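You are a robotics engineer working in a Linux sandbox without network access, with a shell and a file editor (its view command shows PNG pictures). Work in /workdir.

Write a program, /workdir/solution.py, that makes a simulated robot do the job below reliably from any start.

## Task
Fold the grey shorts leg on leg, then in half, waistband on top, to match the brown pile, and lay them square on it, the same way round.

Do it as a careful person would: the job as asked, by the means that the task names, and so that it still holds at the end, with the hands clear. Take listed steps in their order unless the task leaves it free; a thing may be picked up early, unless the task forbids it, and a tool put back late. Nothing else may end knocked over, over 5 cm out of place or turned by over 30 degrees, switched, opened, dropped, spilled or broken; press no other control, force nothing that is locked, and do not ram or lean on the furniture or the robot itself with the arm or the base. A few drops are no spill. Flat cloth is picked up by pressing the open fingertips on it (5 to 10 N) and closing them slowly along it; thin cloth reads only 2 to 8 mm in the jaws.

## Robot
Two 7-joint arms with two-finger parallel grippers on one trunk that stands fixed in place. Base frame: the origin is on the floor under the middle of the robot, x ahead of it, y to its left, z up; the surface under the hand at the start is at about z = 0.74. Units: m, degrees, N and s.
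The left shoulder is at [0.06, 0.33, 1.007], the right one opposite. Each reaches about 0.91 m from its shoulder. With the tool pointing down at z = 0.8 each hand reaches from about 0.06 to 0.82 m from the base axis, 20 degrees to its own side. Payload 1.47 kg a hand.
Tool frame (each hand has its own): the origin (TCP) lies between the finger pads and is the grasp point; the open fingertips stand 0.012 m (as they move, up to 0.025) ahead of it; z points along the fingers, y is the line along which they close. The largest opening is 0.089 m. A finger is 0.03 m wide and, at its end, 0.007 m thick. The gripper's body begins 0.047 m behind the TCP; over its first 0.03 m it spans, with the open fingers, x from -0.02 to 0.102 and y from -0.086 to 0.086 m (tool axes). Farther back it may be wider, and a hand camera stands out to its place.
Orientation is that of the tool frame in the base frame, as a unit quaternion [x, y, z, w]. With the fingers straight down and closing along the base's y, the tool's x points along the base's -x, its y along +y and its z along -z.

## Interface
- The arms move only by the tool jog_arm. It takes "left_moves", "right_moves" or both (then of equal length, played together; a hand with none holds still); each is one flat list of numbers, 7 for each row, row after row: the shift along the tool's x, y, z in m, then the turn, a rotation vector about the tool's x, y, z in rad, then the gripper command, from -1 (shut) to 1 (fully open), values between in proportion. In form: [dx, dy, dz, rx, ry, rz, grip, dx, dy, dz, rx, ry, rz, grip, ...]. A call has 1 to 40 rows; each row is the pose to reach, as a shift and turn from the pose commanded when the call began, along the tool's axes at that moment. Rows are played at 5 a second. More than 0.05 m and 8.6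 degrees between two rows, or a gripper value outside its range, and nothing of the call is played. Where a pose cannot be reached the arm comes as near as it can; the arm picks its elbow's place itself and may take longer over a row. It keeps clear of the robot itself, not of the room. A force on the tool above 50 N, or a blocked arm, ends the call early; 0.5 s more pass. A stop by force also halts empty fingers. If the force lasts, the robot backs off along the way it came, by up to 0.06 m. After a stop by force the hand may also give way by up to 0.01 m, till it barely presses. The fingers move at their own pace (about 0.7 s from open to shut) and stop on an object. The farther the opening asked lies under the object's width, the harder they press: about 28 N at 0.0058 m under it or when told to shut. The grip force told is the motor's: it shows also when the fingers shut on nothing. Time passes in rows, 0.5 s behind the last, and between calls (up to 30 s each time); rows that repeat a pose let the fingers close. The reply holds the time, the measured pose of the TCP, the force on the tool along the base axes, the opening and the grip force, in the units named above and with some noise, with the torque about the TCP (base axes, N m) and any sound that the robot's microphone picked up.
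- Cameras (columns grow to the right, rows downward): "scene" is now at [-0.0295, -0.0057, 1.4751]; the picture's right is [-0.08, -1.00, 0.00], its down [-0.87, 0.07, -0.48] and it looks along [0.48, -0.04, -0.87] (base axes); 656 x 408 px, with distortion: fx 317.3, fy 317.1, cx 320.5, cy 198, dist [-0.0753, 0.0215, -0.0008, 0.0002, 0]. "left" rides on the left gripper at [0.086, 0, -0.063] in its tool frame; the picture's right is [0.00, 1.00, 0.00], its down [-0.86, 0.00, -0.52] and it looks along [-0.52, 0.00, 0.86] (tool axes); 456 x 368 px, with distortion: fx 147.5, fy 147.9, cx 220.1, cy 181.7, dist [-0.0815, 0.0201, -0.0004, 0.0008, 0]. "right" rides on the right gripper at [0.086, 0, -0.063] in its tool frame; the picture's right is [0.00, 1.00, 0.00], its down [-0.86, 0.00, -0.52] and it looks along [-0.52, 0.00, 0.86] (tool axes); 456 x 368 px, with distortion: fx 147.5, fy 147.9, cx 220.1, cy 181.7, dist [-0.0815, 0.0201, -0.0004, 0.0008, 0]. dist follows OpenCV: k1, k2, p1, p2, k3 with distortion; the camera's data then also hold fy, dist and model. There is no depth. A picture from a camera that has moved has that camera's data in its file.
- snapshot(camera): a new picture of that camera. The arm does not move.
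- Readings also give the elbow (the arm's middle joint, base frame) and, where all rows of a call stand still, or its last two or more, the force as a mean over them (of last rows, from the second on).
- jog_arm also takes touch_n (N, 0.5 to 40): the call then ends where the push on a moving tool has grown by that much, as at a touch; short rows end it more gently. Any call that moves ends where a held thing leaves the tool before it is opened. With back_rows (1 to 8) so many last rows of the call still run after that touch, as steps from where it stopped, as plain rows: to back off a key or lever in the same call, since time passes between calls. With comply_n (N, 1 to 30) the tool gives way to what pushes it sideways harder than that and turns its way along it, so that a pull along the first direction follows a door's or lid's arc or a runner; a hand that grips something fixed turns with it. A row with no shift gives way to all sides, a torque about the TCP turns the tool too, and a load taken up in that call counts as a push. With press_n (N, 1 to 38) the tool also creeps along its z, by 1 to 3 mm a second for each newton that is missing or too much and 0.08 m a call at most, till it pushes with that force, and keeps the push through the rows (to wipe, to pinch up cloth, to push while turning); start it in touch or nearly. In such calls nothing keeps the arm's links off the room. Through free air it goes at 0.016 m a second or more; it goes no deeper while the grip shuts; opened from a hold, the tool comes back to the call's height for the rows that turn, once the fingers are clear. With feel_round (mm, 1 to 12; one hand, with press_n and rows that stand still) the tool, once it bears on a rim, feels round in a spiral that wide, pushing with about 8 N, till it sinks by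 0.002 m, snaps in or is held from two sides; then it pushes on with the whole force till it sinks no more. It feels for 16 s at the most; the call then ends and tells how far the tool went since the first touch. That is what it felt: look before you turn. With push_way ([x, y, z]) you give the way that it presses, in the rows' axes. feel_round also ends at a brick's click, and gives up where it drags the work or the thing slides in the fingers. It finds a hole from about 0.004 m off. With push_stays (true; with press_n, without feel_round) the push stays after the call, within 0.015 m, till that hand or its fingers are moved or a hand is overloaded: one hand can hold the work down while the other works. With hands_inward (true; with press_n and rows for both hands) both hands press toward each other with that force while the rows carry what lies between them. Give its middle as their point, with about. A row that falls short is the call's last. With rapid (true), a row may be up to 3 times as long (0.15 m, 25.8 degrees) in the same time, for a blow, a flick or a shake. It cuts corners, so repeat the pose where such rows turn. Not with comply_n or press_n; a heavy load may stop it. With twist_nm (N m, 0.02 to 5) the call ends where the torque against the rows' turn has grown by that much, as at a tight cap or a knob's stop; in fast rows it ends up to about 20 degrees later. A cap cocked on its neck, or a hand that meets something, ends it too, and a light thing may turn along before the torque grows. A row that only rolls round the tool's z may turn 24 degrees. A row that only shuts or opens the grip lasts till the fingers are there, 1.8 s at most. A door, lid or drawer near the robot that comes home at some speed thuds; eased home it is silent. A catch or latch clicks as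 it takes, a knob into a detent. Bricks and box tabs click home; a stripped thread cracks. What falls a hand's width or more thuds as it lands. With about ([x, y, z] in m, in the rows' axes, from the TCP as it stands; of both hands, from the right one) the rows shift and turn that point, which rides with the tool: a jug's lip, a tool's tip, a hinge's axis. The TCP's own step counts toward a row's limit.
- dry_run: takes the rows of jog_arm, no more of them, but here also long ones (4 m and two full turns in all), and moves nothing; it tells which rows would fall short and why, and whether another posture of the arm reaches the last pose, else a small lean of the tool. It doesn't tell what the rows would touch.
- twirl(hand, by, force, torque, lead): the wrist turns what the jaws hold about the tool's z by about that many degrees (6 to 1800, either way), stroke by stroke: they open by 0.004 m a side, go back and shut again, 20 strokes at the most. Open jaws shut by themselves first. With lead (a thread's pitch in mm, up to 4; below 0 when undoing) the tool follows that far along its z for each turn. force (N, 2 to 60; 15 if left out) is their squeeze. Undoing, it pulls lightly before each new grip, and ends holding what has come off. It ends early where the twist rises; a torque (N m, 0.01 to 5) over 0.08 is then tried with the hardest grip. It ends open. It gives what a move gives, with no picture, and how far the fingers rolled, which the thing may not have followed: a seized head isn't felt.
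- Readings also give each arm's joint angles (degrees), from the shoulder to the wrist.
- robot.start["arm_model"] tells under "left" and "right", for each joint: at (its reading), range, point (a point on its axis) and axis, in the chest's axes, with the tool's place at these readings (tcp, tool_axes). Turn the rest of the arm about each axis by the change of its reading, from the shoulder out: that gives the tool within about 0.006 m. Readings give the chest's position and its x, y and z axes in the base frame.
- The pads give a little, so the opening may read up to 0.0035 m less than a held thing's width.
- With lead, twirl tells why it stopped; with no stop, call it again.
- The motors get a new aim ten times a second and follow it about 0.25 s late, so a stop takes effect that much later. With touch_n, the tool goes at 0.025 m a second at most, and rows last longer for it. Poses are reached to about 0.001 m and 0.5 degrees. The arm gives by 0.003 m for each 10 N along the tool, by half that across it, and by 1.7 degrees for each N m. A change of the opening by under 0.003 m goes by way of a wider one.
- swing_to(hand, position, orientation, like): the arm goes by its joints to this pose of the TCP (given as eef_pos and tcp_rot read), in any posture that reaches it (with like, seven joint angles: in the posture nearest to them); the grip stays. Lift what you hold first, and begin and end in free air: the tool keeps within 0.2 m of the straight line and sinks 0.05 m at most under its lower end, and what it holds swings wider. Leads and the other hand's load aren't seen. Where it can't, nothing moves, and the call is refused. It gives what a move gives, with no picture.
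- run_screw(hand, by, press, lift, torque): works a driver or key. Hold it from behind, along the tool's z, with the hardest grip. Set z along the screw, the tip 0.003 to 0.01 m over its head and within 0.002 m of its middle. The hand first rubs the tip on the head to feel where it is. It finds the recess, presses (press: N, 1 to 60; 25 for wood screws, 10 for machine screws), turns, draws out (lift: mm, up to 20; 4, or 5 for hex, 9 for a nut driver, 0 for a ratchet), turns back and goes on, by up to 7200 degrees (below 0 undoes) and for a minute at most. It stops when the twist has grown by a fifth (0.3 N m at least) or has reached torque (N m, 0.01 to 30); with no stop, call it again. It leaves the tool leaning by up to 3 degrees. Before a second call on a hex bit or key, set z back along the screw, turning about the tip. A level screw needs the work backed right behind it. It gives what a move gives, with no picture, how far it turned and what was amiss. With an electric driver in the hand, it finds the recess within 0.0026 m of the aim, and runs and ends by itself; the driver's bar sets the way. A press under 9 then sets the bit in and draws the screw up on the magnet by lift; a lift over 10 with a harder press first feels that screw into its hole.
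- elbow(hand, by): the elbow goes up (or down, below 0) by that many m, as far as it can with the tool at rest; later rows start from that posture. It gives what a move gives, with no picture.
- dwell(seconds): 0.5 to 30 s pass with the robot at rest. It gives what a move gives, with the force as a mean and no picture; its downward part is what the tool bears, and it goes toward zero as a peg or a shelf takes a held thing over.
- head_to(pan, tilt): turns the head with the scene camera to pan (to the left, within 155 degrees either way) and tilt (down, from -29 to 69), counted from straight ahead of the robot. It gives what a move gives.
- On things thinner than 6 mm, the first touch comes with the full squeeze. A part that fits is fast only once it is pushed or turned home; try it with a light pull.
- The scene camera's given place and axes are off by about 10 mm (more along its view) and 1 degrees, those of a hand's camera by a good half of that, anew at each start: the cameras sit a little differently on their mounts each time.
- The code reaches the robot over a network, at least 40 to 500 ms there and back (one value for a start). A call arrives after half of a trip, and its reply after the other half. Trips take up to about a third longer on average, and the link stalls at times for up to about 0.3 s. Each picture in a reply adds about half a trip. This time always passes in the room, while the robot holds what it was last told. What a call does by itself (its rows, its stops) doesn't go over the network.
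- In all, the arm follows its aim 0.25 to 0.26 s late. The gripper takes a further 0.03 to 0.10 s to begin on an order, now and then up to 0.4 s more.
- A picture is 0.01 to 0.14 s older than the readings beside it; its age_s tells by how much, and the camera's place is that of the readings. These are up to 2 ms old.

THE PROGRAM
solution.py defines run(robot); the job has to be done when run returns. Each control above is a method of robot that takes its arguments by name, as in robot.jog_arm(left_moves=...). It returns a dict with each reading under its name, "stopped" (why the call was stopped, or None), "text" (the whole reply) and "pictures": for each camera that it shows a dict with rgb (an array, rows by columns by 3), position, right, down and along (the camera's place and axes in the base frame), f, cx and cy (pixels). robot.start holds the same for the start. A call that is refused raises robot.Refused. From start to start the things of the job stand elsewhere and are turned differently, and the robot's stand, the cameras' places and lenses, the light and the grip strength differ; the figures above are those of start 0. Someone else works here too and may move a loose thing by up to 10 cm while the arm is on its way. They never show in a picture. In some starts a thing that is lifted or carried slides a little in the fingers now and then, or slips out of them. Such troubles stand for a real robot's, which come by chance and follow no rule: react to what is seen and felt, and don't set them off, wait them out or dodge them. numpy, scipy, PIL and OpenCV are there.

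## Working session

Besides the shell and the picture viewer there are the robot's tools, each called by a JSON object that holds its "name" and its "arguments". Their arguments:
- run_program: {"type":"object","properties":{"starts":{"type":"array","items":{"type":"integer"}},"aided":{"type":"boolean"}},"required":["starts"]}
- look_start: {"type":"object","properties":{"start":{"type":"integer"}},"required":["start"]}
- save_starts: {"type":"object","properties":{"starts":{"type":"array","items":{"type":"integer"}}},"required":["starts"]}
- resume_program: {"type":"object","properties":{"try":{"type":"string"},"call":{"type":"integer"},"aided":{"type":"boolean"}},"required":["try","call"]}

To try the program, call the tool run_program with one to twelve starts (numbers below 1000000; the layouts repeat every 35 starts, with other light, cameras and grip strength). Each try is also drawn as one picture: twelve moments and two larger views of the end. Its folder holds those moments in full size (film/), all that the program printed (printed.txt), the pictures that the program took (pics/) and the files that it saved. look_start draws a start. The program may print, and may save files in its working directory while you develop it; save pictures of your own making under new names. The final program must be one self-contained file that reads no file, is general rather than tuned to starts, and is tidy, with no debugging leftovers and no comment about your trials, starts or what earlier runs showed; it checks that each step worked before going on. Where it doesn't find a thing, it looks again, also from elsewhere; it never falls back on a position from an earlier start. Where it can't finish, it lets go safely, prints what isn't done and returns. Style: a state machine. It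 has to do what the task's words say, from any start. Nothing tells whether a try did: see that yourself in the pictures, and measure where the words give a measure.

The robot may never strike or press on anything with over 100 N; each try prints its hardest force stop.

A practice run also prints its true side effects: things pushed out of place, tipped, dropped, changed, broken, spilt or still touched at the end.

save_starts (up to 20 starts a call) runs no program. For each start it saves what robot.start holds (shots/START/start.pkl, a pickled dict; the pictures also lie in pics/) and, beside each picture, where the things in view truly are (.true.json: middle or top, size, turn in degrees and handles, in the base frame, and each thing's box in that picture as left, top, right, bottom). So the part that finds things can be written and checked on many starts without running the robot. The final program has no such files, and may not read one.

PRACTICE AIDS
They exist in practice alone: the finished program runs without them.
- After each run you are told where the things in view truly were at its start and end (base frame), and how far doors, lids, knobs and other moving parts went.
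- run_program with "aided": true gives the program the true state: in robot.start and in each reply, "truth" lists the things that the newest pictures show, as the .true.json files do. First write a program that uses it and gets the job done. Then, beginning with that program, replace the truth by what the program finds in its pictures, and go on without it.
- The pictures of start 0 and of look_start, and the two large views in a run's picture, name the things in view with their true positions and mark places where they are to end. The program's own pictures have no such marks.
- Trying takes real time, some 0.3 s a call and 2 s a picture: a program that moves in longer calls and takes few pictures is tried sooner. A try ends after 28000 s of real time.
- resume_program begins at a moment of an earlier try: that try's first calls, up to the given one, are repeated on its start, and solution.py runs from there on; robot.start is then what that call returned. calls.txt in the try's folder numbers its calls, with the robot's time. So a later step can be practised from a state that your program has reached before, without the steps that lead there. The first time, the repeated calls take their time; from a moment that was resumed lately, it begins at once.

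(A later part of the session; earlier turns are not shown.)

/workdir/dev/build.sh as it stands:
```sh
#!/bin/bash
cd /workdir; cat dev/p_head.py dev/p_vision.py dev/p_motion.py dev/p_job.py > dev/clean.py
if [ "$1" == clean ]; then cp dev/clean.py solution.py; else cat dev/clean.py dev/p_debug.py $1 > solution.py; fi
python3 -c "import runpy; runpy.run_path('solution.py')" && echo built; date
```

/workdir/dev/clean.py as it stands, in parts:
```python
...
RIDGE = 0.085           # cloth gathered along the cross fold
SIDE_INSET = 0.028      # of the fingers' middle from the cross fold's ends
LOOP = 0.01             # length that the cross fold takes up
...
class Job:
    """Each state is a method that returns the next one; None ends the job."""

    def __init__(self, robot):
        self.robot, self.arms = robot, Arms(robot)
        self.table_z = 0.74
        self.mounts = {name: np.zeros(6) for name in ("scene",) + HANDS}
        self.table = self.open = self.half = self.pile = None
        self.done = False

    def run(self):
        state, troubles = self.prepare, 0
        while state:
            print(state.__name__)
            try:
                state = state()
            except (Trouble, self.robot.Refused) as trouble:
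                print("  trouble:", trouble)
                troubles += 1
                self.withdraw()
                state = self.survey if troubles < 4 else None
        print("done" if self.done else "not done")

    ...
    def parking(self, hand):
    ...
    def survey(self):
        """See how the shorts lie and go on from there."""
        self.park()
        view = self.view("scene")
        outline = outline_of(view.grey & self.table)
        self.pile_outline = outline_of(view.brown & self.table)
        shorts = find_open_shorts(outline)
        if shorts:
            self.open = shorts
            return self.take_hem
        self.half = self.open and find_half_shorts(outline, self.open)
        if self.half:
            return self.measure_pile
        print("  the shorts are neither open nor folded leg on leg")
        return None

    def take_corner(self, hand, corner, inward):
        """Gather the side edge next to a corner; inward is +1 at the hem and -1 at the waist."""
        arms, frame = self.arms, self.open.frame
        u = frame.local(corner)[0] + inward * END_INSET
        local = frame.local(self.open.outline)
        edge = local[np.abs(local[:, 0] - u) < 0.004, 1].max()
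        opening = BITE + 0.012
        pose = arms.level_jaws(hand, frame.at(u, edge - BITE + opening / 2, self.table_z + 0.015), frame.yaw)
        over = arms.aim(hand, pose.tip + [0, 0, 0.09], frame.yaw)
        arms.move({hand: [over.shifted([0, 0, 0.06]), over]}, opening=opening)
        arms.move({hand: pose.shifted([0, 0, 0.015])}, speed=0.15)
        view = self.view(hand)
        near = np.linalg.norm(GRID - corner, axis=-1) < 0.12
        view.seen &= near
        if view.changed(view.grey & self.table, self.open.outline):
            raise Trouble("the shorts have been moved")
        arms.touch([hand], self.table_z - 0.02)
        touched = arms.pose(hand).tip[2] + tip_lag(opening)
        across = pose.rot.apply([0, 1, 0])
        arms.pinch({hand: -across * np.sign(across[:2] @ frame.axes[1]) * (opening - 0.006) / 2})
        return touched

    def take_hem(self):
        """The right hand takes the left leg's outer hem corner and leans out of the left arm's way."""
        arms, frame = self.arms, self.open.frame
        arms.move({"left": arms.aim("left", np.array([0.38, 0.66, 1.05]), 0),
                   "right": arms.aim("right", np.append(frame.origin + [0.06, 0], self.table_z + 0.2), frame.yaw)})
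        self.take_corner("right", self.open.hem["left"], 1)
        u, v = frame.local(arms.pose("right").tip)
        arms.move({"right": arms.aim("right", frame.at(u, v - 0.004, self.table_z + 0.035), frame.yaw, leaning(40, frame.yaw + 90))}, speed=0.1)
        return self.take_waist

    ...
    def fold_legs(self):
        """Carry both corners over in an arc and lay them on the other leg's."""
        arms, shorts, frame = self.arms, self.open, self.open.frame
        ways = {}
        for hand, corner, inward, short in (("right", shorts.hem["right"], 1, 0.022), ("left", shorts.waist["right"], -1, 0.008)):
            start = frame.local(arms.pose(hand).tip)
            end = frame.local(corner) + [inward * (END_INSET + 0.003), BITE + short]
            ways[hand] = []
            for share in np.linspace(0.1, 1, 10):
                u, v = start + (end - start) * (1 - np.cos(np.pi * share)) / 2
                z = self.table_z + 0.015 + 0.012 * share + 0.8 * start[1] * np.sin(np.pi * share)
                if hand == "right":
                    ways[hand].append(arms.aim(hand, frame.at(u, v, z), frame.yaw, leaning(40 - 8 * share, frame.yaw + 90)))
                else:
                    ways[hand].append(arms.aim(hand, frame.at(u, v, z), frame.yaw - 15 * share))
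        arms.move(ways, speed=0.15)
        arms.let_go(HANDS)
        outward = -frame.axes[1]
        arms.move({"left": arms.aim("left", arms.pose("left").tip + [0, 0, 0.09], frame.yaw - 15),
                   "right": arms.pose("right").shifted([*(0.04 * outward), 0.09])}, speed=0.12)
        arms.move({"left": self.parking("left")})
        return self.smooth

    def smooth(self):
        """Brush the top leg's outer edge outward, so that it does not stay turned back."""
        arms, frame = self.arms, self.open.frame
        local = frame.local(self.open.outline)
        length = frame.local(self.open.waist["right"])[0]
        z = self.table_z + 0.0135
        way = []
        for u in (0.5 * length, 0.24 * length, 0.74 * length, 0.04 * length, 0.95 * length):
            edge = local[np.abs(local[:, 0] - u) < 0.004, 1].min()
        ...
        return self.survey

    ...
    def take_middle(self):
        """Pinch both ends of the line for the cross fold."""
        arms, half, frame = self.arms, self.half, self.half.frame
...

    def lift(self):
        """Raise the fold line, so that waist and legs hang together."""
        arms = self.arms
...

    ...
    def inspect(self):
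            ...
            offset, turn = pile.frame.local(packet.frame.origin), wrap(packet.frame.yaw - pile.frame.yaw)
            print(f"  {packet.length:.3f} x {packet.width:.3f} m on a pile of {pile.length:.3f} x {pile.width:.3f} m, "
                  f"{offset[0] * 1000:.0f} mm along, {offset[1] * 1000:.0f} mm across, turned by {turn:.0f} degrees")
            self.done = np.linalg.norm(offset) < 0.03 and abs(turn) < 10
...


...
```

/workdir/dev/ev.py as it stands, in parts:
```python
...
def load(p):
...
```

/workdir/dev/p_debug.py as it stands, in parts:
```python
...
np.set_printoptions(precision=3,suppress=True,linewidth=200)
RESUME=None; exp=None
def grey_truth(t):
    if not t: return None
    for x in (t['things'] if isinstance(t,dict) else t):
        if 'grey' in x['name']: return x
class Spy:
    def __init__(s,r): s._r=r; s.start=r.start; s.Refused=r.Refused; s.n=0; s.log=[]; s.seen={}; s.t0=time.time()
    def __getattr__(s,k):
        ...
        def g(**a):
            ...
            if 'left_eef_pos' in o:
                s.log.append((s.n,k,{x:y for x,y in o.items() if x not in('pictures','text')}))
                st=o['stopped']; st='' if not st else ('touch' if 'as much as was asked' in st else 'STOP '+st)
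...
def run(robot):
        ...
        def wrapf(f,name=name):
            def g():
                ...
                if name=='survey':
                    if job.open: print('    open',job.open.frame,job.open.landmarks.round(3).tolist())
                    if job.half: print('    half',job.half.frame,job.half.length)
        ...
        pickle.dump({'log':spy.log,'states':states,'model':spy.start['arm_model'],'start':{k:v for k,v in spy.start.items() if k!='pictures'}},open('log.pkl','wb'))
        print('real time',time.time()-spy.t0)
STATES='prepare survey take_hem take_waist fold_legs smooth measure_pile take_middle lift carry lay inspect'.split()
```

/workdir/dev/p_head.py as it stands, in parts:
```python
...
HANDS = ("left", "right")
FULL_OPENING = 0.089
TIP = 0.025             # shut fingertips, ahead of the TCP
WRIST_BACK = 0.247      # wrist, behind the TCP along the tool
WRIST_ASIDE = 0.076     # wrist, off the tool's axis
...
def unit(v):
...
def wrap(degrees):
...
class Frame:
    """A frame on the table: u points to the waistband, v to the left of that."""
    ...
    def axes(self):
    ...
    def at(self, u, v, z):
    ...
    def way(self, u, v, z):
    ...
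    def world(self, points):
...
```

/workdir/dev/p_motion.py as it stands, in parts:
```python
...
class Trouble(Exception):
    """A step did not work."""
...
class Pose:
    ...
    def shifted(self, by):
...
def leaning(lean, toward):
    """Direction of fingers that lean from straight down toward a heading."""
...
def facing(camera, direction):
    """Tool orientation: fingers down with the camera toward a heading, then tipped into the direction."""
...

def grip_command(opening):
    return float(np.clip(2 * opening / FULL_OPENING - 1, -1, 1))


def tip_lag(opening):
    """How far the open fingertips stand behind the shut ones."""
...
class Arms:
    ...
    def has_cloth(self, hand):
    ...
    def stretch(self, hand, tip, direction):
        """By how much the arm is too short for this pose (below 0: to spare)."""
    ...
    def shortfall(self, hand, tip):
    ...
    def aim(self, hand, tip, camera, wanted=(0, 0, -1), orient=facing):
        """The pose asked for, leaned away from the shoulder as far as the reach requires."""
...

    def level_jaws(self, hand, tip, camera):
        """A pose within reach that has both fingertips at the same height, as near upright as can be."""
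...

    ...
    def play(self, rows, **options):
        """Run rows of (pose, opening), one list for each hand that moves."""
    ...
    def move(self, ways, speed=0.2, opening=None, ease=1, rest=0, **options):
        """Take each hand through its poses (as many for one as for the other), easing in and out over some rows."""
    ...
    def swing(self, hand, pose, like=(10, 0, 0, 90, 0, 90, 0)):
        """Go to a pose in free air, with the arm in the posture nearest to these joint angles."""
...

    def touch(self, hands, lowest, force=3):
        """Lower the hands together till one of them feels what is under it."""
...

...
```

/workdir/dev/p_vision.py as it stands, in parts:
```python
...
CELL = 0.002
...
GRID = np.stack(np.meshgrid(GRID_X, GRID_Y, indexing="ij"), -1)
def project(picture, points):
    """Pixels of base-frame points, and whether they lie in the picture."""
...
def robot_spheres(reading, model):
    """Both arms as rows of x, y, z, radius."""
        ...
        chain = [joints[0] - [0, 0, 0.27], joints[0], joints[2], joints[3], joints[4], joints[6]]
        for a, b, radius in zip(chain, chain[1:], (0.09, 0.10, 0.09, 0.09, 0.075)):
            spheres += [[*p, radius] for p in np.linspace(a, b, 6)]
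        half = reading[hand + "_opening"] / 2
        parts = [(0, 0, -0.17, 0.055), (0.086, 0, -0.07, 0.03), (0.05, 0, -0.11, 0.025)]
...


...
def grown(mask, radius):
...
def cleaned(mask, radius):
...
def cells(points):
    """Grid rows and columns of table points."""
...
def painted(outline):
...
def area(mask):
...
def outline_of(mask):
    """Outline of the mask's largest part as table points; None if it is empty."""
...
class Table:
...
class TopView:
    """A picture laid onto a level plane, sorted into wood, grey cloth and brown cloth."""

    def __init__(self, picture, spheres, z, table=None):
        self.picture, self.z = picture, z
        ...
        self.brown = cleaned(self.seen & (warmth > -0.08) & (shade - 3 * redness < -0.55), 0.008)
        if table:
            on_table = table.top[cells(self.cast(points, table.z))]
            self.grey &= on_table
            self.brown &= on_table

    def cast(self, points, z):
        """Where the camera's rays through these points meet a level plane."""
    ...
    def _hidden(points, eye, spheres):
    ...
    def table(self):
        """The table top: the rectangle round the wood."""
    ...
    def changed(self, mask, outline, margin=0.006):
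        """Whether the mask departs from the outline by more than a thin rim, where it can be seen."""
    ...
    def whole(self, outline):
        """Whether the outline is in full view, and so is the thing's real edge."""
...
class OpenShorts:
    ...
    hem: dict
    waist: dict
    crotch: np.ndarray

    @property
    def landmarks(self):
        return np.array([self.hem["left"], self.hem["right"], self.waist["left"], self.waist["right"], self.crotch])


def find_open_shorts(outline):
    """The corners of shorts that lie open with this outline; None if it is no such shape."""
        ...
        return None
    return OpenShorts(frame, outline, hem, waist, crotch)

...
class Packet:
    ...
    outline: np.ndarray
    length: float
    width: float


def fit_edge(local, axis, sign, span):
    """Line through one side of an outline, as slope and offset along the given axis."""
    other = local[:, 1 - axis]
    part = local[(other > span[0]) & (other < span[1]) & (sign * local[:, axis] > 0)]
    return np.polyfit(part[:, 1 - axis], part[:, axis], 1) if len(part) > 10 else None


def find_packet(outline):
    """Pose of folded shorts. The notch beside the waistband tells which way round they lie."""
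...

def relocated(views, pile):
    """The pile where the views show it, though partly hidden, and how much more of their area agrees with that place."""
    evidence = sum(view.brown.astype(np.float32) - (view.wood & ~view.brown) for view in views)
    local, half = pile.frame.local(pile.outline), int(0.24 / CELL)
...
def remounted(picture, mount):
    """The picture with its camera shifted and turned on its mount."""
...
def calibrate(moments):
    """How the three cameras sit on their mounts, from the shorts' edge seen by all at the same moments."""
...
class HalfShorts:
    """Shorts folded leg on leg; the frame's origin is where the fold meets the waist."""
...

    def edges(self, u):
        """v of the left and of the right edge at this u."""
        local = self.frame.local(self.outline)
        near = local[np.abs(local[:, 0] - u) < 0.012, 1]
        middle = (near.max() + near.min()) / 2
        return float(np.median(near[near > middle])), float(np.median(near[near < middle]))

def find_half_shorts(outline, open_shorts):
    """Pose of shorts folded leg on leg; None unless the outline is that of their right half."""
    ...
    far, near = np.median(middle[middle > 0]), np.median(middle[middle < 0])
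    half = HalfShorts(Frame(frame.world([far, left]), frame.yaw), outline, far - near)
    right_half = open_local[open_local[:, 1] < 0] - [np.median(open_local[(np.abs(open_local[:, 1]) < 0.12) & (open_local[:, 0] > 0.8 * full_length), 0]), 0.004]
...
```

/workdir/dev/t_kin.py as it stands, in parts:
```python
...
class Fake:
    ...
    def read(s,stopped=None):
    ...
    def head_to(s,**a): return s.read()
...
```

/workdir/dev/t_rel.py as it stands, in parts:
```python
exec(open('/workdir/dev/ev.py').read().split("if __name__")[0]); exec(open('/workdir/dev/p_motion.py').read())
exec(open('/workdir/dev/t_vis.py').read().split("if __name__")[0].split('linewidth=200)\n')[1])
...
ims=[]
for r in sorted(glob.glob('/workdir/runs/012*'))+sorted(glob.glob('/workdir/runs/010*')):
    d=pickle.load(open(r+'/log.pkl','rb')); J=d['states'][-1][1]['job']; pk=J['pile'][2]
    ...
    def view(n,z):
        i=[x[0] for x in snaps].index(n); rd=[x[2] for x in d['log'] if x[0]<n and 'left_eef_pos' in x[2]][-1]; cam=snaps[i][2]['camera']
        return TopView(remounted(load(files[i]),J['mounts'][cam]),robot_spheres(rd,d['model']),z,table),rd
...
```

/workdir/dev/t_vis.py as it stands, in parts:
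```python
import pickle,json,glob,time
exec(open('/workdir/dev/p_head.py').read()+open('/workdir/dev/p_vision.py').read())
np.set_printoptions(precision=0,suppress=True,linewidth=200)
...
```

```bash
cd /workdir; mkdir -p dev/v2; cp dev/p_*.py dev/v2/
python3 - <<'EOF'
import re
p='/workdir/dev/p_motion.py'; s=open(p).read()
old=s[s.index('    def touch(self'):]
new='''    def touch(self, hand, lowest, force=2.5):
        """Lower the hand till it feels what is under it; gives the height of its lowest point."""
        pose = self.pose(hand)
        self.move({hand: pose.shifted([0, 0, lowest - pose.tip[2]])}, speed=0.012, touch_n=force)
        if not self.reading["stopped"]:
            raise Trouble("there is nothing under the fingers")
        pose = self.pose(hand)
        return pose.tip[2] + tip_lag(self.opening[hand]) - FINGER_WIDTH / 2 * abs(pose.rot.apply([1, 0, 0])[2])

    def pinch(self, drifts, force=7):
        """Press the open fingertips on the cloth and shut them slowly, each hand drifting by its vector meanwhile."""
        rows = {}
        for hand, drift in drifts.items():
            pose, start = self.pose(hand), self.opening[hand]
            openings = [start] * 3 + list(np.arange(start, 0.013, -0.006))
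            rows[hand] = [(pose.shifted(drift * (1 - opening / start) / (1 - openings[-1] / start)), opening) for opening in openings]
        self.play(rows, press_n=force)
        self.set_jaws(drifts, 0)
        weak = [h for h in drifts if self.reading[h + "_finger_force"] < 15]
        if weak:
            self.set_jaws(weak, 0.014)
            self.set_jaws(weak, 0)
        self.holding |= {h for h in drifts if self.has_cloth(h)}
        if not self.holding >= set(drifts):
            raise Trouble("the pinch caught no cloth")

    def set_jaws(self, hands, opening):
        self.play({h: [(self.pose(h), opening)] for h in hands})

    def let_go(self, hands, opening=0.035):
        self.holding -= set(hands)
        self.set_jaws(hands, opening)
'''
s=s.replace(old,new); open(p,'w').write(s)
p='/workdir/dev/p_head.py'; s=open(p).read()
s=s.replace('TIP = 0.025 ','FINGER_WIDTH = 0.03\nTIP = 0.025 '); open(p,'w').write(s)
EOF
cat > dev/p_job.py <<'EOF'

# ---------------------------------------------------------------- the job

BITE = 0.038            # cloth gathered at a corner
END_INSET = 0.022       # of the fingers' middle from the hem and from the waist
RIDGE = 0.085           # cloth gathered along the cross fold
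SIDE_INSET = 0.028      # of the fingers' middle from the cross fold's ends
BOTH_LEGS = 0.0058      # least opening of jaws that hold a ridge of both legs
LOOP = 0.01             # length that the cross fold takes up
ROLL = {"left": 35, "right": 0}     # lean of the fingers along the cross fold, for the left arm's reach
PITCH = {"left": 0, "right": 20}    # their lean away from the robot as they lay it down
POSTURE = {"left": (40, 25, 0, 110, 0, 45, -50), "right": (-20, 10, 30, 135, 0, 40, 100)}
HEAD_POSES = ((-8, 58), (-28, 52), (14, 52), (-8, 44))
STEPS = ("fold the shorts leg on leg", "fold them in half", "lay them square on the pile")
BACK = 0.07
TWIST = 0


class Job:
    """Each state is a method that returns the next one; None ends the job."""

    def __init__(self, robot):
        self.robot, self.arms = robot, Arms(robot)
        self.mounts = {name: np.zeros(6) for name in ("scene",) + HANDS}
        self.table = Table(np.ones(GRID.shape[:2], bool), 0.74)
        self.open = self.half = self.pile = self.pile_z = None
        self.grips = self.ridge = self.ridge_yaw = self.top_length = None
        self.steps_done = 0

    def run(self):
        state, troubles = self.prepare, 0
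        while state:
            print(state.__name__)
            try:
                state = state()
            except (Trouble, self.robot.Refused) as trouble:
                print("  trouble:", trouble)
                troubles += 1
                self.withdraw()
                state = self.survey if troubles < 5 else None
        left_over = STEPS[self.steps_done:]
        print("Not done: " + "; ".join(left_over) if left_over else "Done.")

    def withdraw(self):
        """Set down what the hands hold, let go and lift them clear."""
        arms = self.arms
        held, arms.holding = list(arms.holding), set()
        low = (self.pile_z or self.table.z) + 0.025
        steps = [lambda: arms.move({h: arms.raised(h, min(low - arms.pose(h).tip[2], 0)) for h in held}, speed=0.1),
                 lambda: arms.let_go(held)] if held else []
        for step in steps + [lambda: arms.move({h: arms.raised(h, 0.09) for h in HANDS}, speed=0.1, opening=0.035)]:
            try:
                step()
            except (Trouble, self.robot.Refused) as trouble:
                print("  trouble in withdrawing:", trouble)

    # looking

    def view(self, camera, z=None, picture=None):
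        picture = picture or self.robot.snapshot(camera=camera)["pictures"][camera]
        spheres = robot_spheres(self.arms.reading, self.arms.model)
        return TopView(remounted(picture, self.mounts[camera]), spheres, self.table.z + 0.005 if z is None else z, self.table)

    def scene_views(self, z=None):
        """Views of the table with the arms out of the way, each with the head turned elsewhere."""
        self.park(HANDS)
        for pan, tilt in HEAD_POSES:
            self.arms.reading = self.robot.head_to(pan=pan, tilt=tilt)
            yield self.view("scene", z)

    def park(self, hands):
        for hand in hands:
            if np.linalg.norm(self.arms.pose(hand).tip - parking(hand).tip) > 0.02:
                self.arms.swing(hand, parking(hand))

    def packet_from_above(self, cloth, place, yaw, z):
        """The folded shorts of this colour, seen by the right hand's camera, which moves till it is over them."""
        rot = facing(yaw, leaning(11, yaw))
        for height in (0.38, 0.38, 0.44):
            pose = Pose(np.append(place, z + height) - rot.apply(HAND_CAMERA), rot)
            self.arms.swing("right", pose)
            self.arms.move({"right": pose}, opening=FULL_OPENING, rest=1)
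            view = self.view("right", z)
            outline = outline_of(getattr(view, cloth))
            if outline is not None:
                packet = find_packet(outline) if view.whole(outline) else None
                if packet and np.linalg.norm(packet.frame.origin - place) < 0.08:
                    return packet
                place = outline.mean(0)
        return None

    # states

    def prepare(self):
        """Find the table, and how the cameras sit on their mounts."""
        moments = [{name: self.view(name, picture=self.robot.start["pictures"][name]) for name in self.mounts}]
        scene = next(self.scene_views())
        moments.append({"scene": scene, **{hand: self.view(hand) for hand in HANDS}})
        self.mounts = calibrate(moments)
        self.table.top = self.view("scene", self.table.z).table()
        return self.survey

    def survey(self):
        """See how the shorts lie and go on from there."""
        self.steps_done = 0
        for view in self.scene_views():
            outline = outline_of(view.grey)
            if not view.whole(outline):
                continue
            shorts = find_open_shorts(outline)
            if shorts:
                self.open = shorts
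                return self.take_hem
            self.half = self.open and find_half_shorts(outline, self.open)
            if self.half:
                self.steps_done = 1
                return self.measure_pile
        print("  no shorts are to be seen that lie open or leg on leg")
        return None

    def take_corner(self, hand, corner, inward):
        """Gather the side edge next to a corner (inward is +1 at the hem, -1 at the waist); gives the cloth's height."""
        arms, frame = self.arms, self.open.frame
        u = frame.local(corner)[0] + inward * END_INSET
        opening = BITE + 0.012
        pose = arms.level_jaws(hand, frame.at(u, self.open.edges(u)[0] - BITE + opening / 2, self.table.z + 0.015), frame.yaw)
        over = arms.aim(hand, pose.tip + [0, 0, 0.09], frame.yaw)
        arms.move({hand: [over.shifted([0, 0, 0.06]), over]}, opening=opening)
        arms.move({hand: pose.shifted([0, 0, 0.015])}, speed=0.15)
        view = self.view(hand)
        view.seen &= np.linalg.norm(GRID - corner, axis=-1) < 0.12
        if view.changed(view.grey, self.open.outline):
            raise Trouble("the shorts have been moved")
        height = arms.touch(hand, self.table.z - 0.02)
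        across = pose.rot.apply([0, 1, 0])
        arms.pinch({hand: -across * np.sign(across[:2] @ frame.axes[1]) * (opening - 0.006) / 2})
        return height

    def take_hem(self):
        """The right hand takes the left leg's outer hem corner and leans out of the left arm's way."""
        arms, frame = self.arms, self.open.frame
        arms.move({"left": arms.aim("left", np.array([0.38, 0.66, 1.05]), 0),
                   "right": arms.aim("right", np.append(frame.origin + [0.06, 0], self.table.z + 0.2), frame.yaw)})
        self.table.z = self.take_corner("right", self.open.hem["left"], 1) - 0.0036
        u, v = frame.local(arms.pose("right").tip)
        arms.move({"right": arms.aim("right", frame.at(u, v - 0.004, self.table.z + 0.035), frame.yaw, leaning(40, frame.yaw + 90))}, speed=0.1)
        return self.take_waist

    def take_waist(self):
        """The left hand takes the waistband's left corner."""
        arms = self.arms
        arms.move({"left": arms.aim("left", np.append(self.open.waist["left"] + [-0.1, 0.2], 1.03), self.open.frame.yaw)})
        self.take_corner("left", self.open.waist["left"], -1)
        return self.fold_legs

    def fold_legs(self):
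        """Carry both corners over in an arc and lay them on the other leg's."""
        arms, shorts, frame = self.arms, self.open, self.open.frame
        ways = {}
        for hand, corner, inward, short in (("right", shorts.hem["right"], 1, 0.022), ("left", shorts.waist["right"], -1, 0.008)):
            start = frame.local(arms.pose(hand).tip)
            end = frame.local(corner) + [inward * (END_INSET + 0.003), BITE + short]
            ways[hand] = []
            for share in np.linspace(0.1, 1, 10):
                u, v = start + (end - start) * (1 - np.cos(np.pi * share)) / 2
                z = self.table.z + 0.015 + 0.012 * share + 0.8 * start[1] * np.sin(np.pi * share)
                if hand == "right":
                    ways[hand].append(arms.aim(hand, frame.at(u, v, z), frame.yaw, leaning(40 - 8 * share, frame.yaw + 90)))
                else:
                    ways[hand].append(arms.aim(hand, frame.at(u, v, z), frame.yaw - 15 * share))
        arms.move(ways, speed=0.15)
        arms.let_go(HANDS)
        arms.move({"left": arms.aim("left", arms.pose("left").tip + [0, 0, 0.09], frame.yaw - 15),
                   "right": arms.pose("right").shifted(frame.way(0, -0.04, 0.09))}, speed=0.12)
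        arms.move({"left": parking("left")})
        return self.smooth

    def smooth(self):
        """Brush the top leg's outer edge outward, so that it does not stay turned back."""
        arms, frame = self.arms, self.open.frame
        length = frame.local(self.open.waist["right"])[0]
        for u in length * np.array([0.5, 0.24, 0.74, 0.04, 0.95]):
            edge = self.open.edges(u)[1]
            stroke = [arms.aim("right", frame.at(u, edge + inset, self.table.z + 0.0135), frame.yaw) for inset in (0.11, 0.05, 0.0)]
            stroke = [p.shifted([0, 0, FINGER_WIDTH / 2 * abs(p.rot.apply([1, 0, 0])[2])]) for p in stroke]
            arms.move({"right": [stroke[0].shifted([0, 0, 0.04]), stroke[0]]}, opening=0)
            arms.move({"right": stroke[1:] + [stroke[-1].shifted([0, 0, 0.045])]}, speed=0.08)
        arms.move({"right": arms.pose("right").shifted([-0.03, 0, 0.08])})
        return self.survey

    def measure_pile(self):
        """Find the pile, feel how high it is and see from above how it lies."""
        arms, z = self.arms, self.table.z + 0.03
        outlines = (outline_of(view.brown) for view in self.scene_views(z))
        piles = (self.packet_from_above("brown", outline.mean(0), 0, z) for outline in outlines if outline is not None)
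        pile = next(filter(None, piles), None)
        if not pile:
            print("  the pile is nowhere to be seen")
            return None
        arms.move({"right": [arms.aim("right", np.append(pile.frame.origin, z + above), 0) for above in (0.2, 0.04)]}, opening=0)
        self.pile_z = arms.touch("right", self.table.z, force=2) + 0.002
        arms.move({"right": arms.raised("right", 0.1)})
        self.pile = self.packet_from_above("brown", pile.frame.origin, 0, self.pile_z - 0.004)
        if not self.pile or np.linalg.norm(self.pile.frame.origin - pile.frame.origin) > 0.06:
            raise Trouble("the pile has been moved")
        return self.take_middle

    def ridge_pose(self, hand, place, yaw, pitch=0.0):
        """A hand astride the cross fold. The middle of what it grips keeps its place, however far the hand has to lean."""
        frame, roll, pitch = Frame(place[:2], yaw), np.radians(ROLL[hand]), np.radians(pitch)
        wanted = frame.way(np.cos(roll) * np.sin(pitch), -np.sin(roll), -np.cos(roll) * np.cos(pitch))
        pose, aside = None, 0.0
        for _ in range(3):
            pose = self.arms.aim(hand, frame.at(0, -aside, place[2]), yaw - 90, wanted, astride)
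            aside = TIP * (pose.rot.apply([0, 0, 1]) - wanted) @ frame.way(0, -1, 0)
        return pose

    def move_ridge(self, places, yaw, laying=False, **options):
        """Take the cross fold straight to these places of the hands."""
        self.arms.move({h: [self.ridge_pose(h, self.ridge[h] + (places[h] - self.ridge[h]) * share,
                                            self.ridge_yaw + wrap(yaw - self.ridge_yaw) * share, PITCH[h] * share * laying)
                            for share in np.linspace(0.1, 1, 10)] for h in HANDS}, **options)
        self.ridge, self.ridge_yaw = places, yaw

    def take_middle(self):
        """Pinch both ends of the line for the cross fold."""
        arms, half, frame = self.arms, self.half, self.half.frame
        self.top_length = (half.length / 2 + self.pile.length) / 2
        u = -self.top_length - LOOP
        left, right = half.edges(u)
        places = {"left": frame.at(u, left - SIDE_INSET, self.table.z), "right": frame.at(u, right + SIDE_INSET, self.table.z)}
        for hand in ("right", "left"):
            arms.swing(hand, self.ridge_pose(hand, places[hand] + [0, 0, 0.16], frame.yaw), POSTURE[hand])
        arms.move({h: self.ridge_pose(h, places[h] + [0, 0, 0.03 + FINGER_WIDTH / 2 * np.sin(np.radians(ROLL[h]))], frame.yaw)
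                   for h in HANDS}, opening=RIDGE)
        view = self.view("scene")
        if view.changed(view.grey, half.outline):
            raise Trouble("the shorts have been moved")
        for hand in HANDS:
            arms.touch(hand, self.table.z - 0.02)
        arms.pinch({h: np.zeros(3) for h in HANDS})
        if any(arms.reading[h + "_opening"] < BOTH_LEGS for h in HANDS):
            arms.unpinch(HANDS, RIDGE)
            raise Trouble("the pinch caught the top leg only")
        self.ridge, self.ridge_yaw = {h: arms.pose(h).tip for h in HANDS}, frame.yaw
        across = frame.local(half.outline)[:, 1]
        self.grips = {h: frame.local(self.ridge[h])[1] - (across.max() + across.min()) / 2 for h in HANDS}
        return self.lift

    def drape(self):
        """The hands' places as the waistband touches down at the pile's far edge, and as the fold is laid at its near edge.

        Where the left arm is too short, its hand stays back, since its lean casts the waistband ahead."""
        frame, grips = self.pile.frame, self.grips
        span = grips["left"] - grips["right"]
        u, z = self.top_length / 2 - 0.015, self.pile_z + self.top_length + LOOP - RIDGE / 2 + 0.01
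        for step in np.arange(0, 0.2, 0.002):
            back, aside = min(step, BACK), max(step - BACK, 0)
            if self.arms.shortfall("left", frame.at(u - back, grips["left"] + aside - 0.008, z)) <= 0:
                break
        first = {"left": frame.at(u - back, grips["left"] + aside, z),
                 "right": frame.at(u, grips["left"] + aside - np.sqrt(span ** 2 - back ** 2), z)}
        last = {h: frame.at(RIDGE / 2 - self.top_length / 2 - 0.004, grips[h], self.pile_z + 0.022) for h in HANDS}
        self.twist = TWIST * np.degrees(np.arcsin(back / span))
        print("  back, aside", back, aside)
        return first, last

    def lift(self):
        """Raise the fold line, so that waist and legs hang together."""
        z = self.drape()[0]["left"][2] + 0.04
        self.move_ridge({h: np.append(self.ridge[h][:2], z) for h in HANDS}, self.ridge_yaw, speed=0.12, ease=2)
        self.steps_done = 2
        return self.carry

    def carry(self):
        """Bring the hanging shorts over the pile's far edge, and follow the pile if it has been moved."""
        for _ in range(4):
            first, _ = self.drape()
            self.move_ridge({h: first[h] + [0, 0, 0.04] for h in HANDS}, self.pile.frame.yaw + self.twist, speed=0.15, ease=4, rest=3)
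            pile, gain = relocated(self.view("right", self.pile_z - 0.004), self.pile)
            print("  relocated", self.pile.frame.local(pile.frame.origin), pile.frame.yaw - self.pile.frame.yaw, gain)
            if gain < 0.003:
                return self.lay
            print("  the pile has been moved")
            self.pile = pile
        raise Trouble("the pile does not stay in one place")

    def lay(self):
        """Set the waistband down, draw the fold down to the pile's near edge, let go and stroke the fold over."""
        arms, frame = self.arms, self.pile.frame
        first, last = self.drape()
        self.move_ridge(first, frame.yaw + self.twist, speed=0.1)
        self.move_ridge(last, frame.yaw, laying=True, speed=0.1, ease=2)
        arms.let_go(HANDS, 0.03)
        arms.move({h: [arms.pose(h).shifted(frame.way(-0.035, 0, up)) for up in (0.004, 0.04)] for h in HANDS}, speed=0.06)
        arms.move({"left": arms.pose("left").shifted([0.04, 0.06, 0.1]), "right": arms.pose("right").shifted([0.06, 0, 0.1])})
        self.park(["left"])
        return self.inspect

    def inspect(self):
        """Measure how the folded shorts lie on the pile."""
        pile = self.pile
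        packet = self.packet_from_above("grey", pile.frame.origin, pile.frame.yaw, self.pile_z + 0.008)
        if packet:
            offset, turn = pile.frame.local(packet.frame.origin), wrap(packet.frame.yaw - pile.frame.yaw)
            print(f"  {packet.length:.3f} x {packet.width:.3f} m on a pile of {pile.length:.3f} x {pile.width:.3f} m, "
                  f"{offset[0] * 1000:.0f} mm along, {offset[1] * 1000:.0f} mm across, turned by {turn:.0f} degrees")
            self.steps_done = 3 if np.linalg.norm(offset) < 0.03 and abs(turn) < 10 else 2
        self.park(HANDS)
        return None


def run(robot):
    Job(robot).run()
EOF
python3 - <<'EOF'
p='/workdir/dev/p_motion.py'; s=open(p).read()
s=s.replace('''def grip_command(opening):''','''def parking(hand):
    """A pose that leaves the scene camera a free view of the table."""
    return Pose(np.array([0.52, 0.27 if hand == "left" else -0.27, 1.08]), facing(0, leaning(0, 0)))


def grip_command(opening):''')
s=s.replace('''    def level_jaws(self''','''    def raised(self, hand, by):
        """The hand's pose higher up (or lower down), drawn in toward the shoulder as far as the reach requires."""
        pose = self.pose(hand).shifted([0, 0, by])
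        for _ in range(3):
            excess = max(self.stretch(hand, pose.tip, pose.rot.apply([0, 0, 1])), 0)
            pose = pose.shifted(np.append(unit((self.shoulder[hand] - pose.tip)[:2]) * excess, 0))
        return pose

    def level_jaws(self''')
s=s.replace('''    def set_jaws(self''','''    def unpinch(self, hands, opening):
        """Spread pinched cloth out again."""
        self.holding -= set(hands)
        self.play({h: [(self.pose(h), step) for step in np.linspace(0.014, opening, 12)] for h in hands}, press_n=4)

    def set_jaws(self''')
open(p,'w').write(s)
p='/workdir/dev/p_head.py'; s=open(p).read()
s=s.replace('WRIST_BACK = 0.247','HAND_CAMERA = (0.086, 0, -0.088)    # from the shut fingertips, in the tool\'s axes\nWRIST_BACK = 0.247'); open(p,'w').write(s)
p='/workdir/dev/p_vision.py'; s=open(p).read()
s=s.replace('''def __init__(self, picture, spheres, z, table=None):''','''def __init__(self, picture, spheres, z, table):''')
s=s.replace('''        if table:
            on_table = table.top[cells(self.cast(points, table.z))]
            self.grey &= on_table
            self.brown &= on_table
''','''        on_table = table.top[cells(self.cast(points, table.z))]
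        self.grey &= on_table
        self.brown &= on_table
''')
s=s.replace('''    @property
    def landmarks(self):
        return np.array([self.hem["left"], self.hem["right"], self.waist["left"], self.waist["right"], self.crotch])
''','''    def edges(self, u):
        """v of the left and of the right edge at this u."""
        local = self.frame.local(self.outline)
        near = local[np.abs(local[:, 0] - u) < 0.004, 1]
        return near.max(), near.min()
''').replace('''    waist: dict
    crotch: np.ndarray
''','''    waist: dict
''').replace('OpenShorts(frame, outline, hem, waist, crotch)','OpenShorts(frame, outline, hem, waist)')
s=s.replace('''def relocated(views, pile):
    """The pile where the views show it, though partly hidden, and how much more of their area agrees with that place."""
    evidence = sum(view.brown.astype(np.float32) - (view.wood & ~view.brown) for view in views)''','''def relocated(view, pile):
    """The pile where the view shows it, though partly hidden, and how much more area agrees with that place."""
    evidence = view.brown.astype(np.float32) - (view.wood & ~view.brown)''')
s=s.replace('''    length: float

    def edges(self, u):
        """v of the left and of the right edge at this u."""
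        local = self.frame.local(self.outline)
        near = local[np.abs(local[:, 0] - u) < 0.012, 1]
        middle = (near.max() + near.min()) / 2
        return float(np.median(near[near > middle])), float(np.median(near[near < middle]))
''','''    length: float
    lower_leg: np.ndarray   # its outline, in the frame

    def edges(self, u):
        """v of the left and of the right edge of the stretch where both legs lie at this u."""
        local = self.frame.local(self.outline)
        near = local[np.abs(local[:, 0] - u) < 0.012, 1]
        middle = (near.max() + near.min()) / 2
        lower = self.lower_leg[np.abs(self.lower_leg[:, 0] - u) < 0.012, 1]
        return np.median(near[near > middle]), max(np.median(near[near < middle]), lower.min())
''')
old=s[s.index('    half = HalfShorts(Frame(frame.world([far'):]
new='''    frame = Frame(frame.world([far, left]), frame.yaw)
    waistband = open_local[(np.abs(open_local[:, 1]) < 0.12) & (open_local[:, 0] > 0.8 * full_length), 0]
    lower_leg = open_local[open_local[:, 1] < 0] - [np.median(waistband), 0.004]
    expected = painted(cv2.convexHull(frame.world(lower_leg).astype(np.float32))[:, 0])
    if area(cleaned(expected ^ painted(outline), 0.018)) > 0.002:
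        return None
    return HalfShorts(frame, outline, far - near, lower_leg)
'''
s=s.replace(old,new); open(p,'w').write(s)
p='/workdir/dev/p_debug.py'; s=open(p).read()
s=s.replace('RESUME=None; exp=None','''RESUME=None; exp=None
import builtins
_dbg=[]
def print(*a,**k):
    line=' '.join(str(x) for x in a); _dbg.append(line)
    if not line.startswith(('   ','real time')) and line not in STATES or 'MOVED' in line or 'STOP' in line or 'REFUSED' in line: builtins.print(line[:200])''')
s=s.replace("print('    open',job.open.frame,job.open.landmarks.round(3).tolist())","print('    open',job.open.frame,job.open.hem,job.open.waist,job.table.z)")
s=s.replace("        print('real time',time.time()-spy.t0)","        print('real time',time.time()-spy.t0); open('debug.txt','w').write('\\n'.join(_dbg)+'\\n')")
open(p,'w').write(s)
EOF
dev/build.sh; cat dev/lay.py; cat dev/t_kin.py | head -60
```

```text
built
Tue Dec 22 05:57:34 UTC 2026
import json,glob,numpy as np
P={}
for i in range(35):
    th=[x for f in glob.glob(f'/workdir/shots/{i}/pics/*.true.json') for x in json.load(open(f))['things']]
    g=[x for x in th if 'grey' in x['name']][0]; p=sorted([x for x in th if 'brown' in x['name']],key=lambda x:-x['centre'][2])
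    if not p: continue
    p=p[0]
    P[i]=(np.array(p['centre'][:2]),p['yaw']+90,np.array(g['centre'][:2]))
if __name__=='__main__':
  print('missing',[i for i in range(35) if i not in P])
  for i,(c,y,g) in sorted(P.items(),key=lambda t:-np.linalg.norm(t[1][0]-[0.06,0.33])):
    u=np.array([np.cos(np.radians(y)),np.sin(np.radians(y))]); v=np.array([-u[1],u[0]])
    S=np.array([0.06,0.33]); f=c+u*0.11+v*0.12; n=c-u*0.11+v*0.12; nr=c-u*0.11-v*0.115
    print(i,c,round(y),g,'farL %.3f nearL %.3f nearR-from-R %.3f'%(np.linalg.norm(f-S),np.linalg.norm(n-S),np.linalg.norm(nr-S*[1,-1])))
import sys; sys.path.insert(0,'/workdir/dev')
import ksim, pickle
from lay import P
exec(''.join(open(f'/workdir/dev/p_{n}.py').read() for n in('head','vision','motion','job')))
np.set_printoptions(precision=0,suppress=True,linewidth=200)
class Fake:
    class Refused(Exception): pass
    def __init__(s):
        s.q={'left':np.array([15,-2,-8,97,0,86,8.]),'right':np.array([15,-2,-8,97,0,86,8.])}; s.o={h:0.089 for h in HANDS}; s.rec=[]; s.state=''
        s.start={**s.read(),'arm_model':ksim.M}
    def read(s,stopped=None):
        r={'stopped':stopped,'text':'','chest position':ksim.CH,'chest axes':np.eye(3)}
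        for h in HANDS:
            p,R,_,_=ksim.fk(h,s.q[h]); r.update({h+'_eef_pos':p,h+'_tcp_rot':Rot.from_matrix(R).as_quat(),h+'_opening':max(s.o[h],0.008),h+'_joint angles':s.q[h].copy(),h+'_finger_force':25})
        return r
    def jog_arm(s,touch_n=None,press_n=None,**m):
        base={h:ksim.fk(h,s.q[h])[:2] for h in HANDS}; n=len(next(iter(m.values())))//7
        for i in range(n):
            err={h:0 for h in HANDS}; stop=False
            for h in HANDS:
                if h+'_moves' in m:
                    r=np.array(m[h+'_moves'][7*i:7*i+7]); p,R=base[h]; pp,RR=ksim.fk(h,s.q[h])[:2]
                    T=p+R@r[:3]; Rt=R@Rot.from_rotvec(r[3:6]).as_matrix()
                    s.q[h],e,a=ksim.step(h,s.q[h],T,Rt,12); err[h]=e*1000; s.o[h]=(r[6]+1)/2*0.089
                    stop|=bool(touch_n and (T+Rt[:,2]*(0.025-tip_lag(s.o[h])))[2]<0.747+(0.025 if s.state=='measure_pile' else 0))
            s.rec.append((s.state,s.q['left'].copy(),s.q['right'].copy(),err['left'],err['right'],ksim.gap(s.q['left'],s.q['right']) if i%2==0 else (9,0,0)))
            if stop: return s.read('touch')
        return s.read()
    def swing_to(s,hand,position,orientation,like):
        q,e,a=ksim.line(hand,np.array(like,float),np.array(position),Rot.from_quat(orientation),10)
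        for _ in range(30):
            q,e,a=ksim.step(hand,q+0.3*(np.array(like)-q),np.array(position),Rot.from_quat(orientation).as_matrix())
        s.q[hand]=q; return s.read()
    def head_to(s,**a): return s.read()
class V:
    grey=brown=True; seen=np.ones(GRID.shape[:2],bool)
    def changed(s,*a,**k): return False
D=dict(pickle.load(open('/workdir/runs/010_start25/log.pkl','rb'))['states'])['lift']['job']
def trial(c,yaw,g,first):
    f=Fake(); job=Job(f); d=g-[0.503,0.02]; job.view=lambda *a,**k: V(); job.table=True
    o=D['open'][2]; F=lambda x: Frame(x[2]['origin']+d,x[2]['yaw'])
    job.open=OpenShorts(F(o['frame']),o['outline']+d,{h:o['hem'][h]+d for h in HANDS},{h:o['waist'][h]+d for h in HANDS},o['crotch']+d)
    h=D['half'][2]; job.half=HalfShorts(F(h['frame']),h['outline']+d,h['length'])
    job.pile=Packet(Frame(c,yaw),None,0.276,0.306); job.pile_z=0.772
    st=getattr(job,first)
    while st.__name__ not in('inspect','survey'):
        f.state=st.__name__; st=st()
    return f,job
def report(f):
    out=[]
    for s in dict.fromkeys(r[0] for r in f.rec):
        R=[r for r in f.rec if r[0]==s]; ql=np.array([r[1] for r in R]); qr=np.array([r[2] for r in R])
        mg=lambda q:(lambda m:f'{m.min():.0f}(j{m.argmin()%7+1})')(np.minimum(q-ksim.LO,ksim.HI-q))
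        g=min(r[5] for r in R)
        out.append(f'{s[:6]}: L{mg(ql)} R{mg(qr)} e{max(r[3] for r in R):.0f}/{max(r[4] for r in R):.0f} g{g[0]*1000:.0f}:{g[1]}{g[2]}')
    return ' | '.join(out)
if __name__=='__main__':
    if sys.argv[1]=='2':
        for i in (18,32,5,25,4,30,24,34,16,33,28):
            f,job=trial(*P[i],'take_middle'); k=[r for r in f.rec if r[0]=='lay']
```

```bash
cd /workdir; python3 - <<'EOF'
p='/workdir/dev/p_job.py'; s=open(p).read()
s=s.replace('''        self.park(HANDS)
        for pan, tilt in HEAD_POSES:
''','''        for pan, tilt in HEAD_POSES:
            self.park(HANDS)
''')
open(p,'w').write(s)
EOF
dev/build.sh
cat > dev/t_sur.py <<'EOF'
import sys,glob,json,pickle
exec(''.join(open(f'/workdir/dev/p_{n}.py').read() for n in('head','vision')))
from ev import load
for r in sorted(glob.glob('/workdir/runs/012*')):
    d=pickle.load(open(r+'/log.pkl','rb')); J=d['states'][-1][1]['job']; T=Table(J['table'],0.74)
    snaps=[(n,x) for n,k,x in d['log'] if k=='snapshot' and x['camera']=='scene']; pics=sorted(glob.glob(r+'/pics/*_scene.png'))[1:]
    out=[]; op=None
    for (n,_),p in list(zip(snaps,pics))[2:4]:
        rd=[x for m,k,x in d['log'] if m<n and 'left_eef_pos' in x][-1]
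        pic=remounted(load(p),J['mounts']['scene']); sp=robot_spheres(rd,d['model'])
        v=TopView(pic,sp,0.745,T); o=outline_of(v.grey)
        hid=grown(~v.seen,0.006)[cells(o)].mean(); dist=distance_transform_edt(v.seen)[cells(o)].min()*CELL
        if op is None: op=find_open_shorts(o); ok=bool(op)
        else:
            h=find_half_shorts(o,op); ok=bool(h); out.append(np.round(h.edges(-0.267),3))
            b=outline_of(TopView(pic,sp,0.77,T).brown); out.append(('pile',np.round(b.mean(0)-J['pile'][2]['frame'][2]['origin'],3)))
        out.append((ok,round(hid,3),round(dist,3)))
    print(r.split('start')[-1],*out)
EOF
cd dev; python3 t_sur.py
```

```text
built
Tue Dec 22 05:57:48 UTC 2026
0 (True, np.float64(0.0), np.float64(0.08)) [ 0.002 -0.27 ] ('pile', array([-0.011,  0.027])) (True, np.float64(0.0), np.float64(0.116))
1 (True, np.float64(0.0), np.float64(0.081)) [ 0.    -0.273] ('pile', array([-0.016,  0.028])) (True, np.float64(0.0), np.float64(0.115))
16 (True, np.float64(0.0), np.float64(0.08)) [ 0.003 -0.273] ('pile', array([0.003, 0.034])) (True, np.float64(0.0), np.float64(0.116))
18 (True, np.float64(0.0), np.float64(0.072)) [ 0.003 -0.275] ('pile', array([-0.016,  0.026])) (True, np.float64(0.0), np.float64(0.074))
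19 (True, np.float64(0.0), np.float64(0.049)) [-0.001 -0.275] ('pile', array([0.003, 0.035])) (True, np.float64(0.0), np.float64(0.051))
2 (True, np.float64(0.0), np.float64(0.089)) [ 0.002 -0.27 ] ('pile', array([-0.019,  0.024])) (True, np.float64(0.0), np.float64(0.182))
25 (True, np.float64(0.0), np.float64(0.076)) [ 0.003 -0.273] ('pile', array([-0.006,  0.028])) (True, np.float64(0.0), np.float64(0.112))
28 (True, np.float64(0.0), np.float64(0.014)) [-0.002 -0.282] ('pile', array([-0.016,  0.021])) (True, np.float64(0.0), np.float64(0.169))
3 (True, np.float64(0.0), np.float64(0.08)) [ 0.004 -0.268] ('pile', array([-0.014,  0.024])) (True, np.float64(0.0), np.float64(0.117))
30 (True, np.float64(0.0), np.float64(0.08)) [-0.003 -0.286] ('pile', array([-0.015,  0.029])) (True, np.float64(0.0), np.float64(0.105))
5 (True, np.float64(0.0), np.float64(0.08)) [ 0.003 -0.273] ('pile', array([-0.014,  0.025])) (True, np.float64(0.0), np.float64(0.117))
6 (True, np.float64(0.0), np.float64(0.089)) [-0.001 -0.275] ('pile', array([-0.013,  0.023])) (True, np.float64(0.0), np.float64(0.182))
```

```bash
cd /workdir/dev; cat > t_x.py <<'EOF'
import sys,glob,json,pickle
exec(''.join(open(f'/workdir/dev/p_{n}.py').read() for n in('head','vision')))
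from ev import load
ims=[]
for r in ['/workdir/runs/012_start28','/workdir/runs/012_start19']:
    d=pickle.load(open(r+'/log.pkl','rb')); J=d['states'][-1][1]['job']; T=Table(J['table'],0.74)
    snaps=[(n,x) for n,k,x in d['log'] if k=='snapshot' and x['camera']=='scene']; pics=sorted(glob.glob(r+'/pics/*_scene.png'))[1:]
    (n,_),p=list(zip(snaps,pics))[2]
    rd=[x for m,k,x in d['log'] if m<n and 'left_eef_pos' in x][-1]
    pic=remounted(load(p),J['mounts']['scene']); sp=robot_spheres(rd,d['model'])
    v=TopView(pic,sp,0.745,T); c,w,_=project(pic,np.dstack([GRID,np.full(GRID.shape[:2],0.745)]))
    im=cv2.remap(pic['rgb'],c.astype(np.float32),w.astype(np.float32),cv2.INTER_LINEAR)[:,:,::-1].copy()
    im[~v.seen]=im[~v.seen]//2+np.array([0,0,100],np.uint8); im[T.top&grown(~T.top,0.002)]=(0,255,0)
    ims.append(im[::-1,::-1])
cv2.imwrite('/workdir/out/s.png',np.vstack(ims))
EOF
python3 t_x.py
```

```text
(no output)
```

View /workdir/out/s.png

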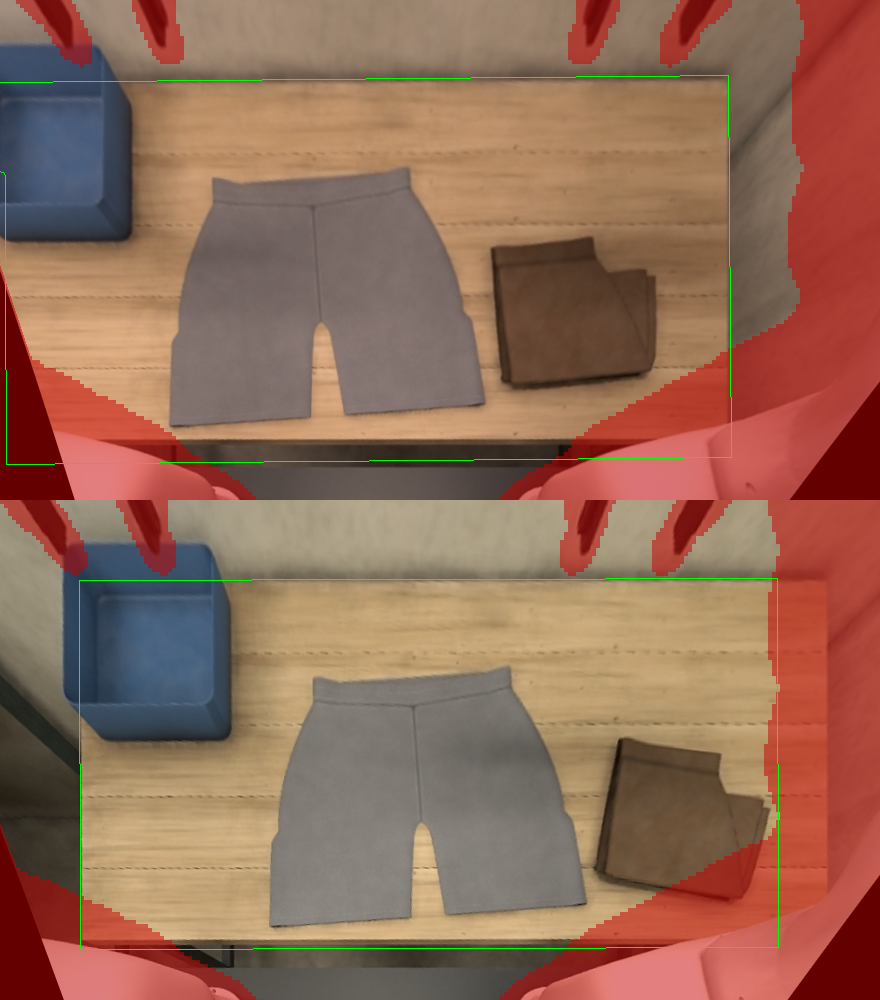

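```bash
cd /workdir/dev; sed -i 's/(0.09, 0.10, 0.09, 0.09, 0.075)/(0.075, 0.08, 0.08, 0.08, 0.075)/' p_vision.py
cat > t_x.py <<'EOF'
import sys,glob,json,pickle
exec(''.join(open(f'/workdir/dev/p_{n}.py').read() for n in('head','vision')))
from ev import load
ims=[]
for r in ['/workdir/runs/012_start28','/workdir/runs/012_start19']:
  d=pickle.load(open(r+'/log.pkl','rb')); J=d['states'][-1][1]['job']; T=Table(J['table'],0.74)
  snaps=[(n,x) for n,k,x in d['log'] if k=='snapshot' and x['camera']=='scene']; pics=sorted(glob.glob(r+'/pics/*_scene.png'))[1:]
  row=[]
  for k in (2,4):
    (n,_),p=list(zip(snaps,pics))[k]
    rd=[x for m,k,x in d['log'] if m<n and 'left_eef_pos' in x][-1]
    pic=remounted(load(p),J['mounts']['scene']); sp=robot_spheres(rd,d['model'])
    H,W=pic['rgb'].shape[:2]; uv=np.stack(np.meshgrid(np.arange(W),np.arange(H)),-1).reshape(-1,1,2).astype(float)
    xy=cv2.undistortPoints(uv,np.array([[pic['f'],0,pic['cx']],[0,pic['fy'],pic['cy']],[0,0,1]]),pic['dist']).reshape(H,W,2)
    pts=pic['position']+3*(xy[...,:1]*pic['right']+xy[...,1:]*pic['down']+pic['along'])
    hid=TopView._hidden(pts,pic['position'],sp); im=pic['rgb'][:,:,::-1].copy(); im[hid&grown(~hid,0.002)]=(0,0,255); row.append(im)
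  ims.append(np.hstack(row))
cv2.imwrite('/workdir/out/s.png',np.vstack(ims))
EOF
python3 t_x.py
```

```text
(no output)
```

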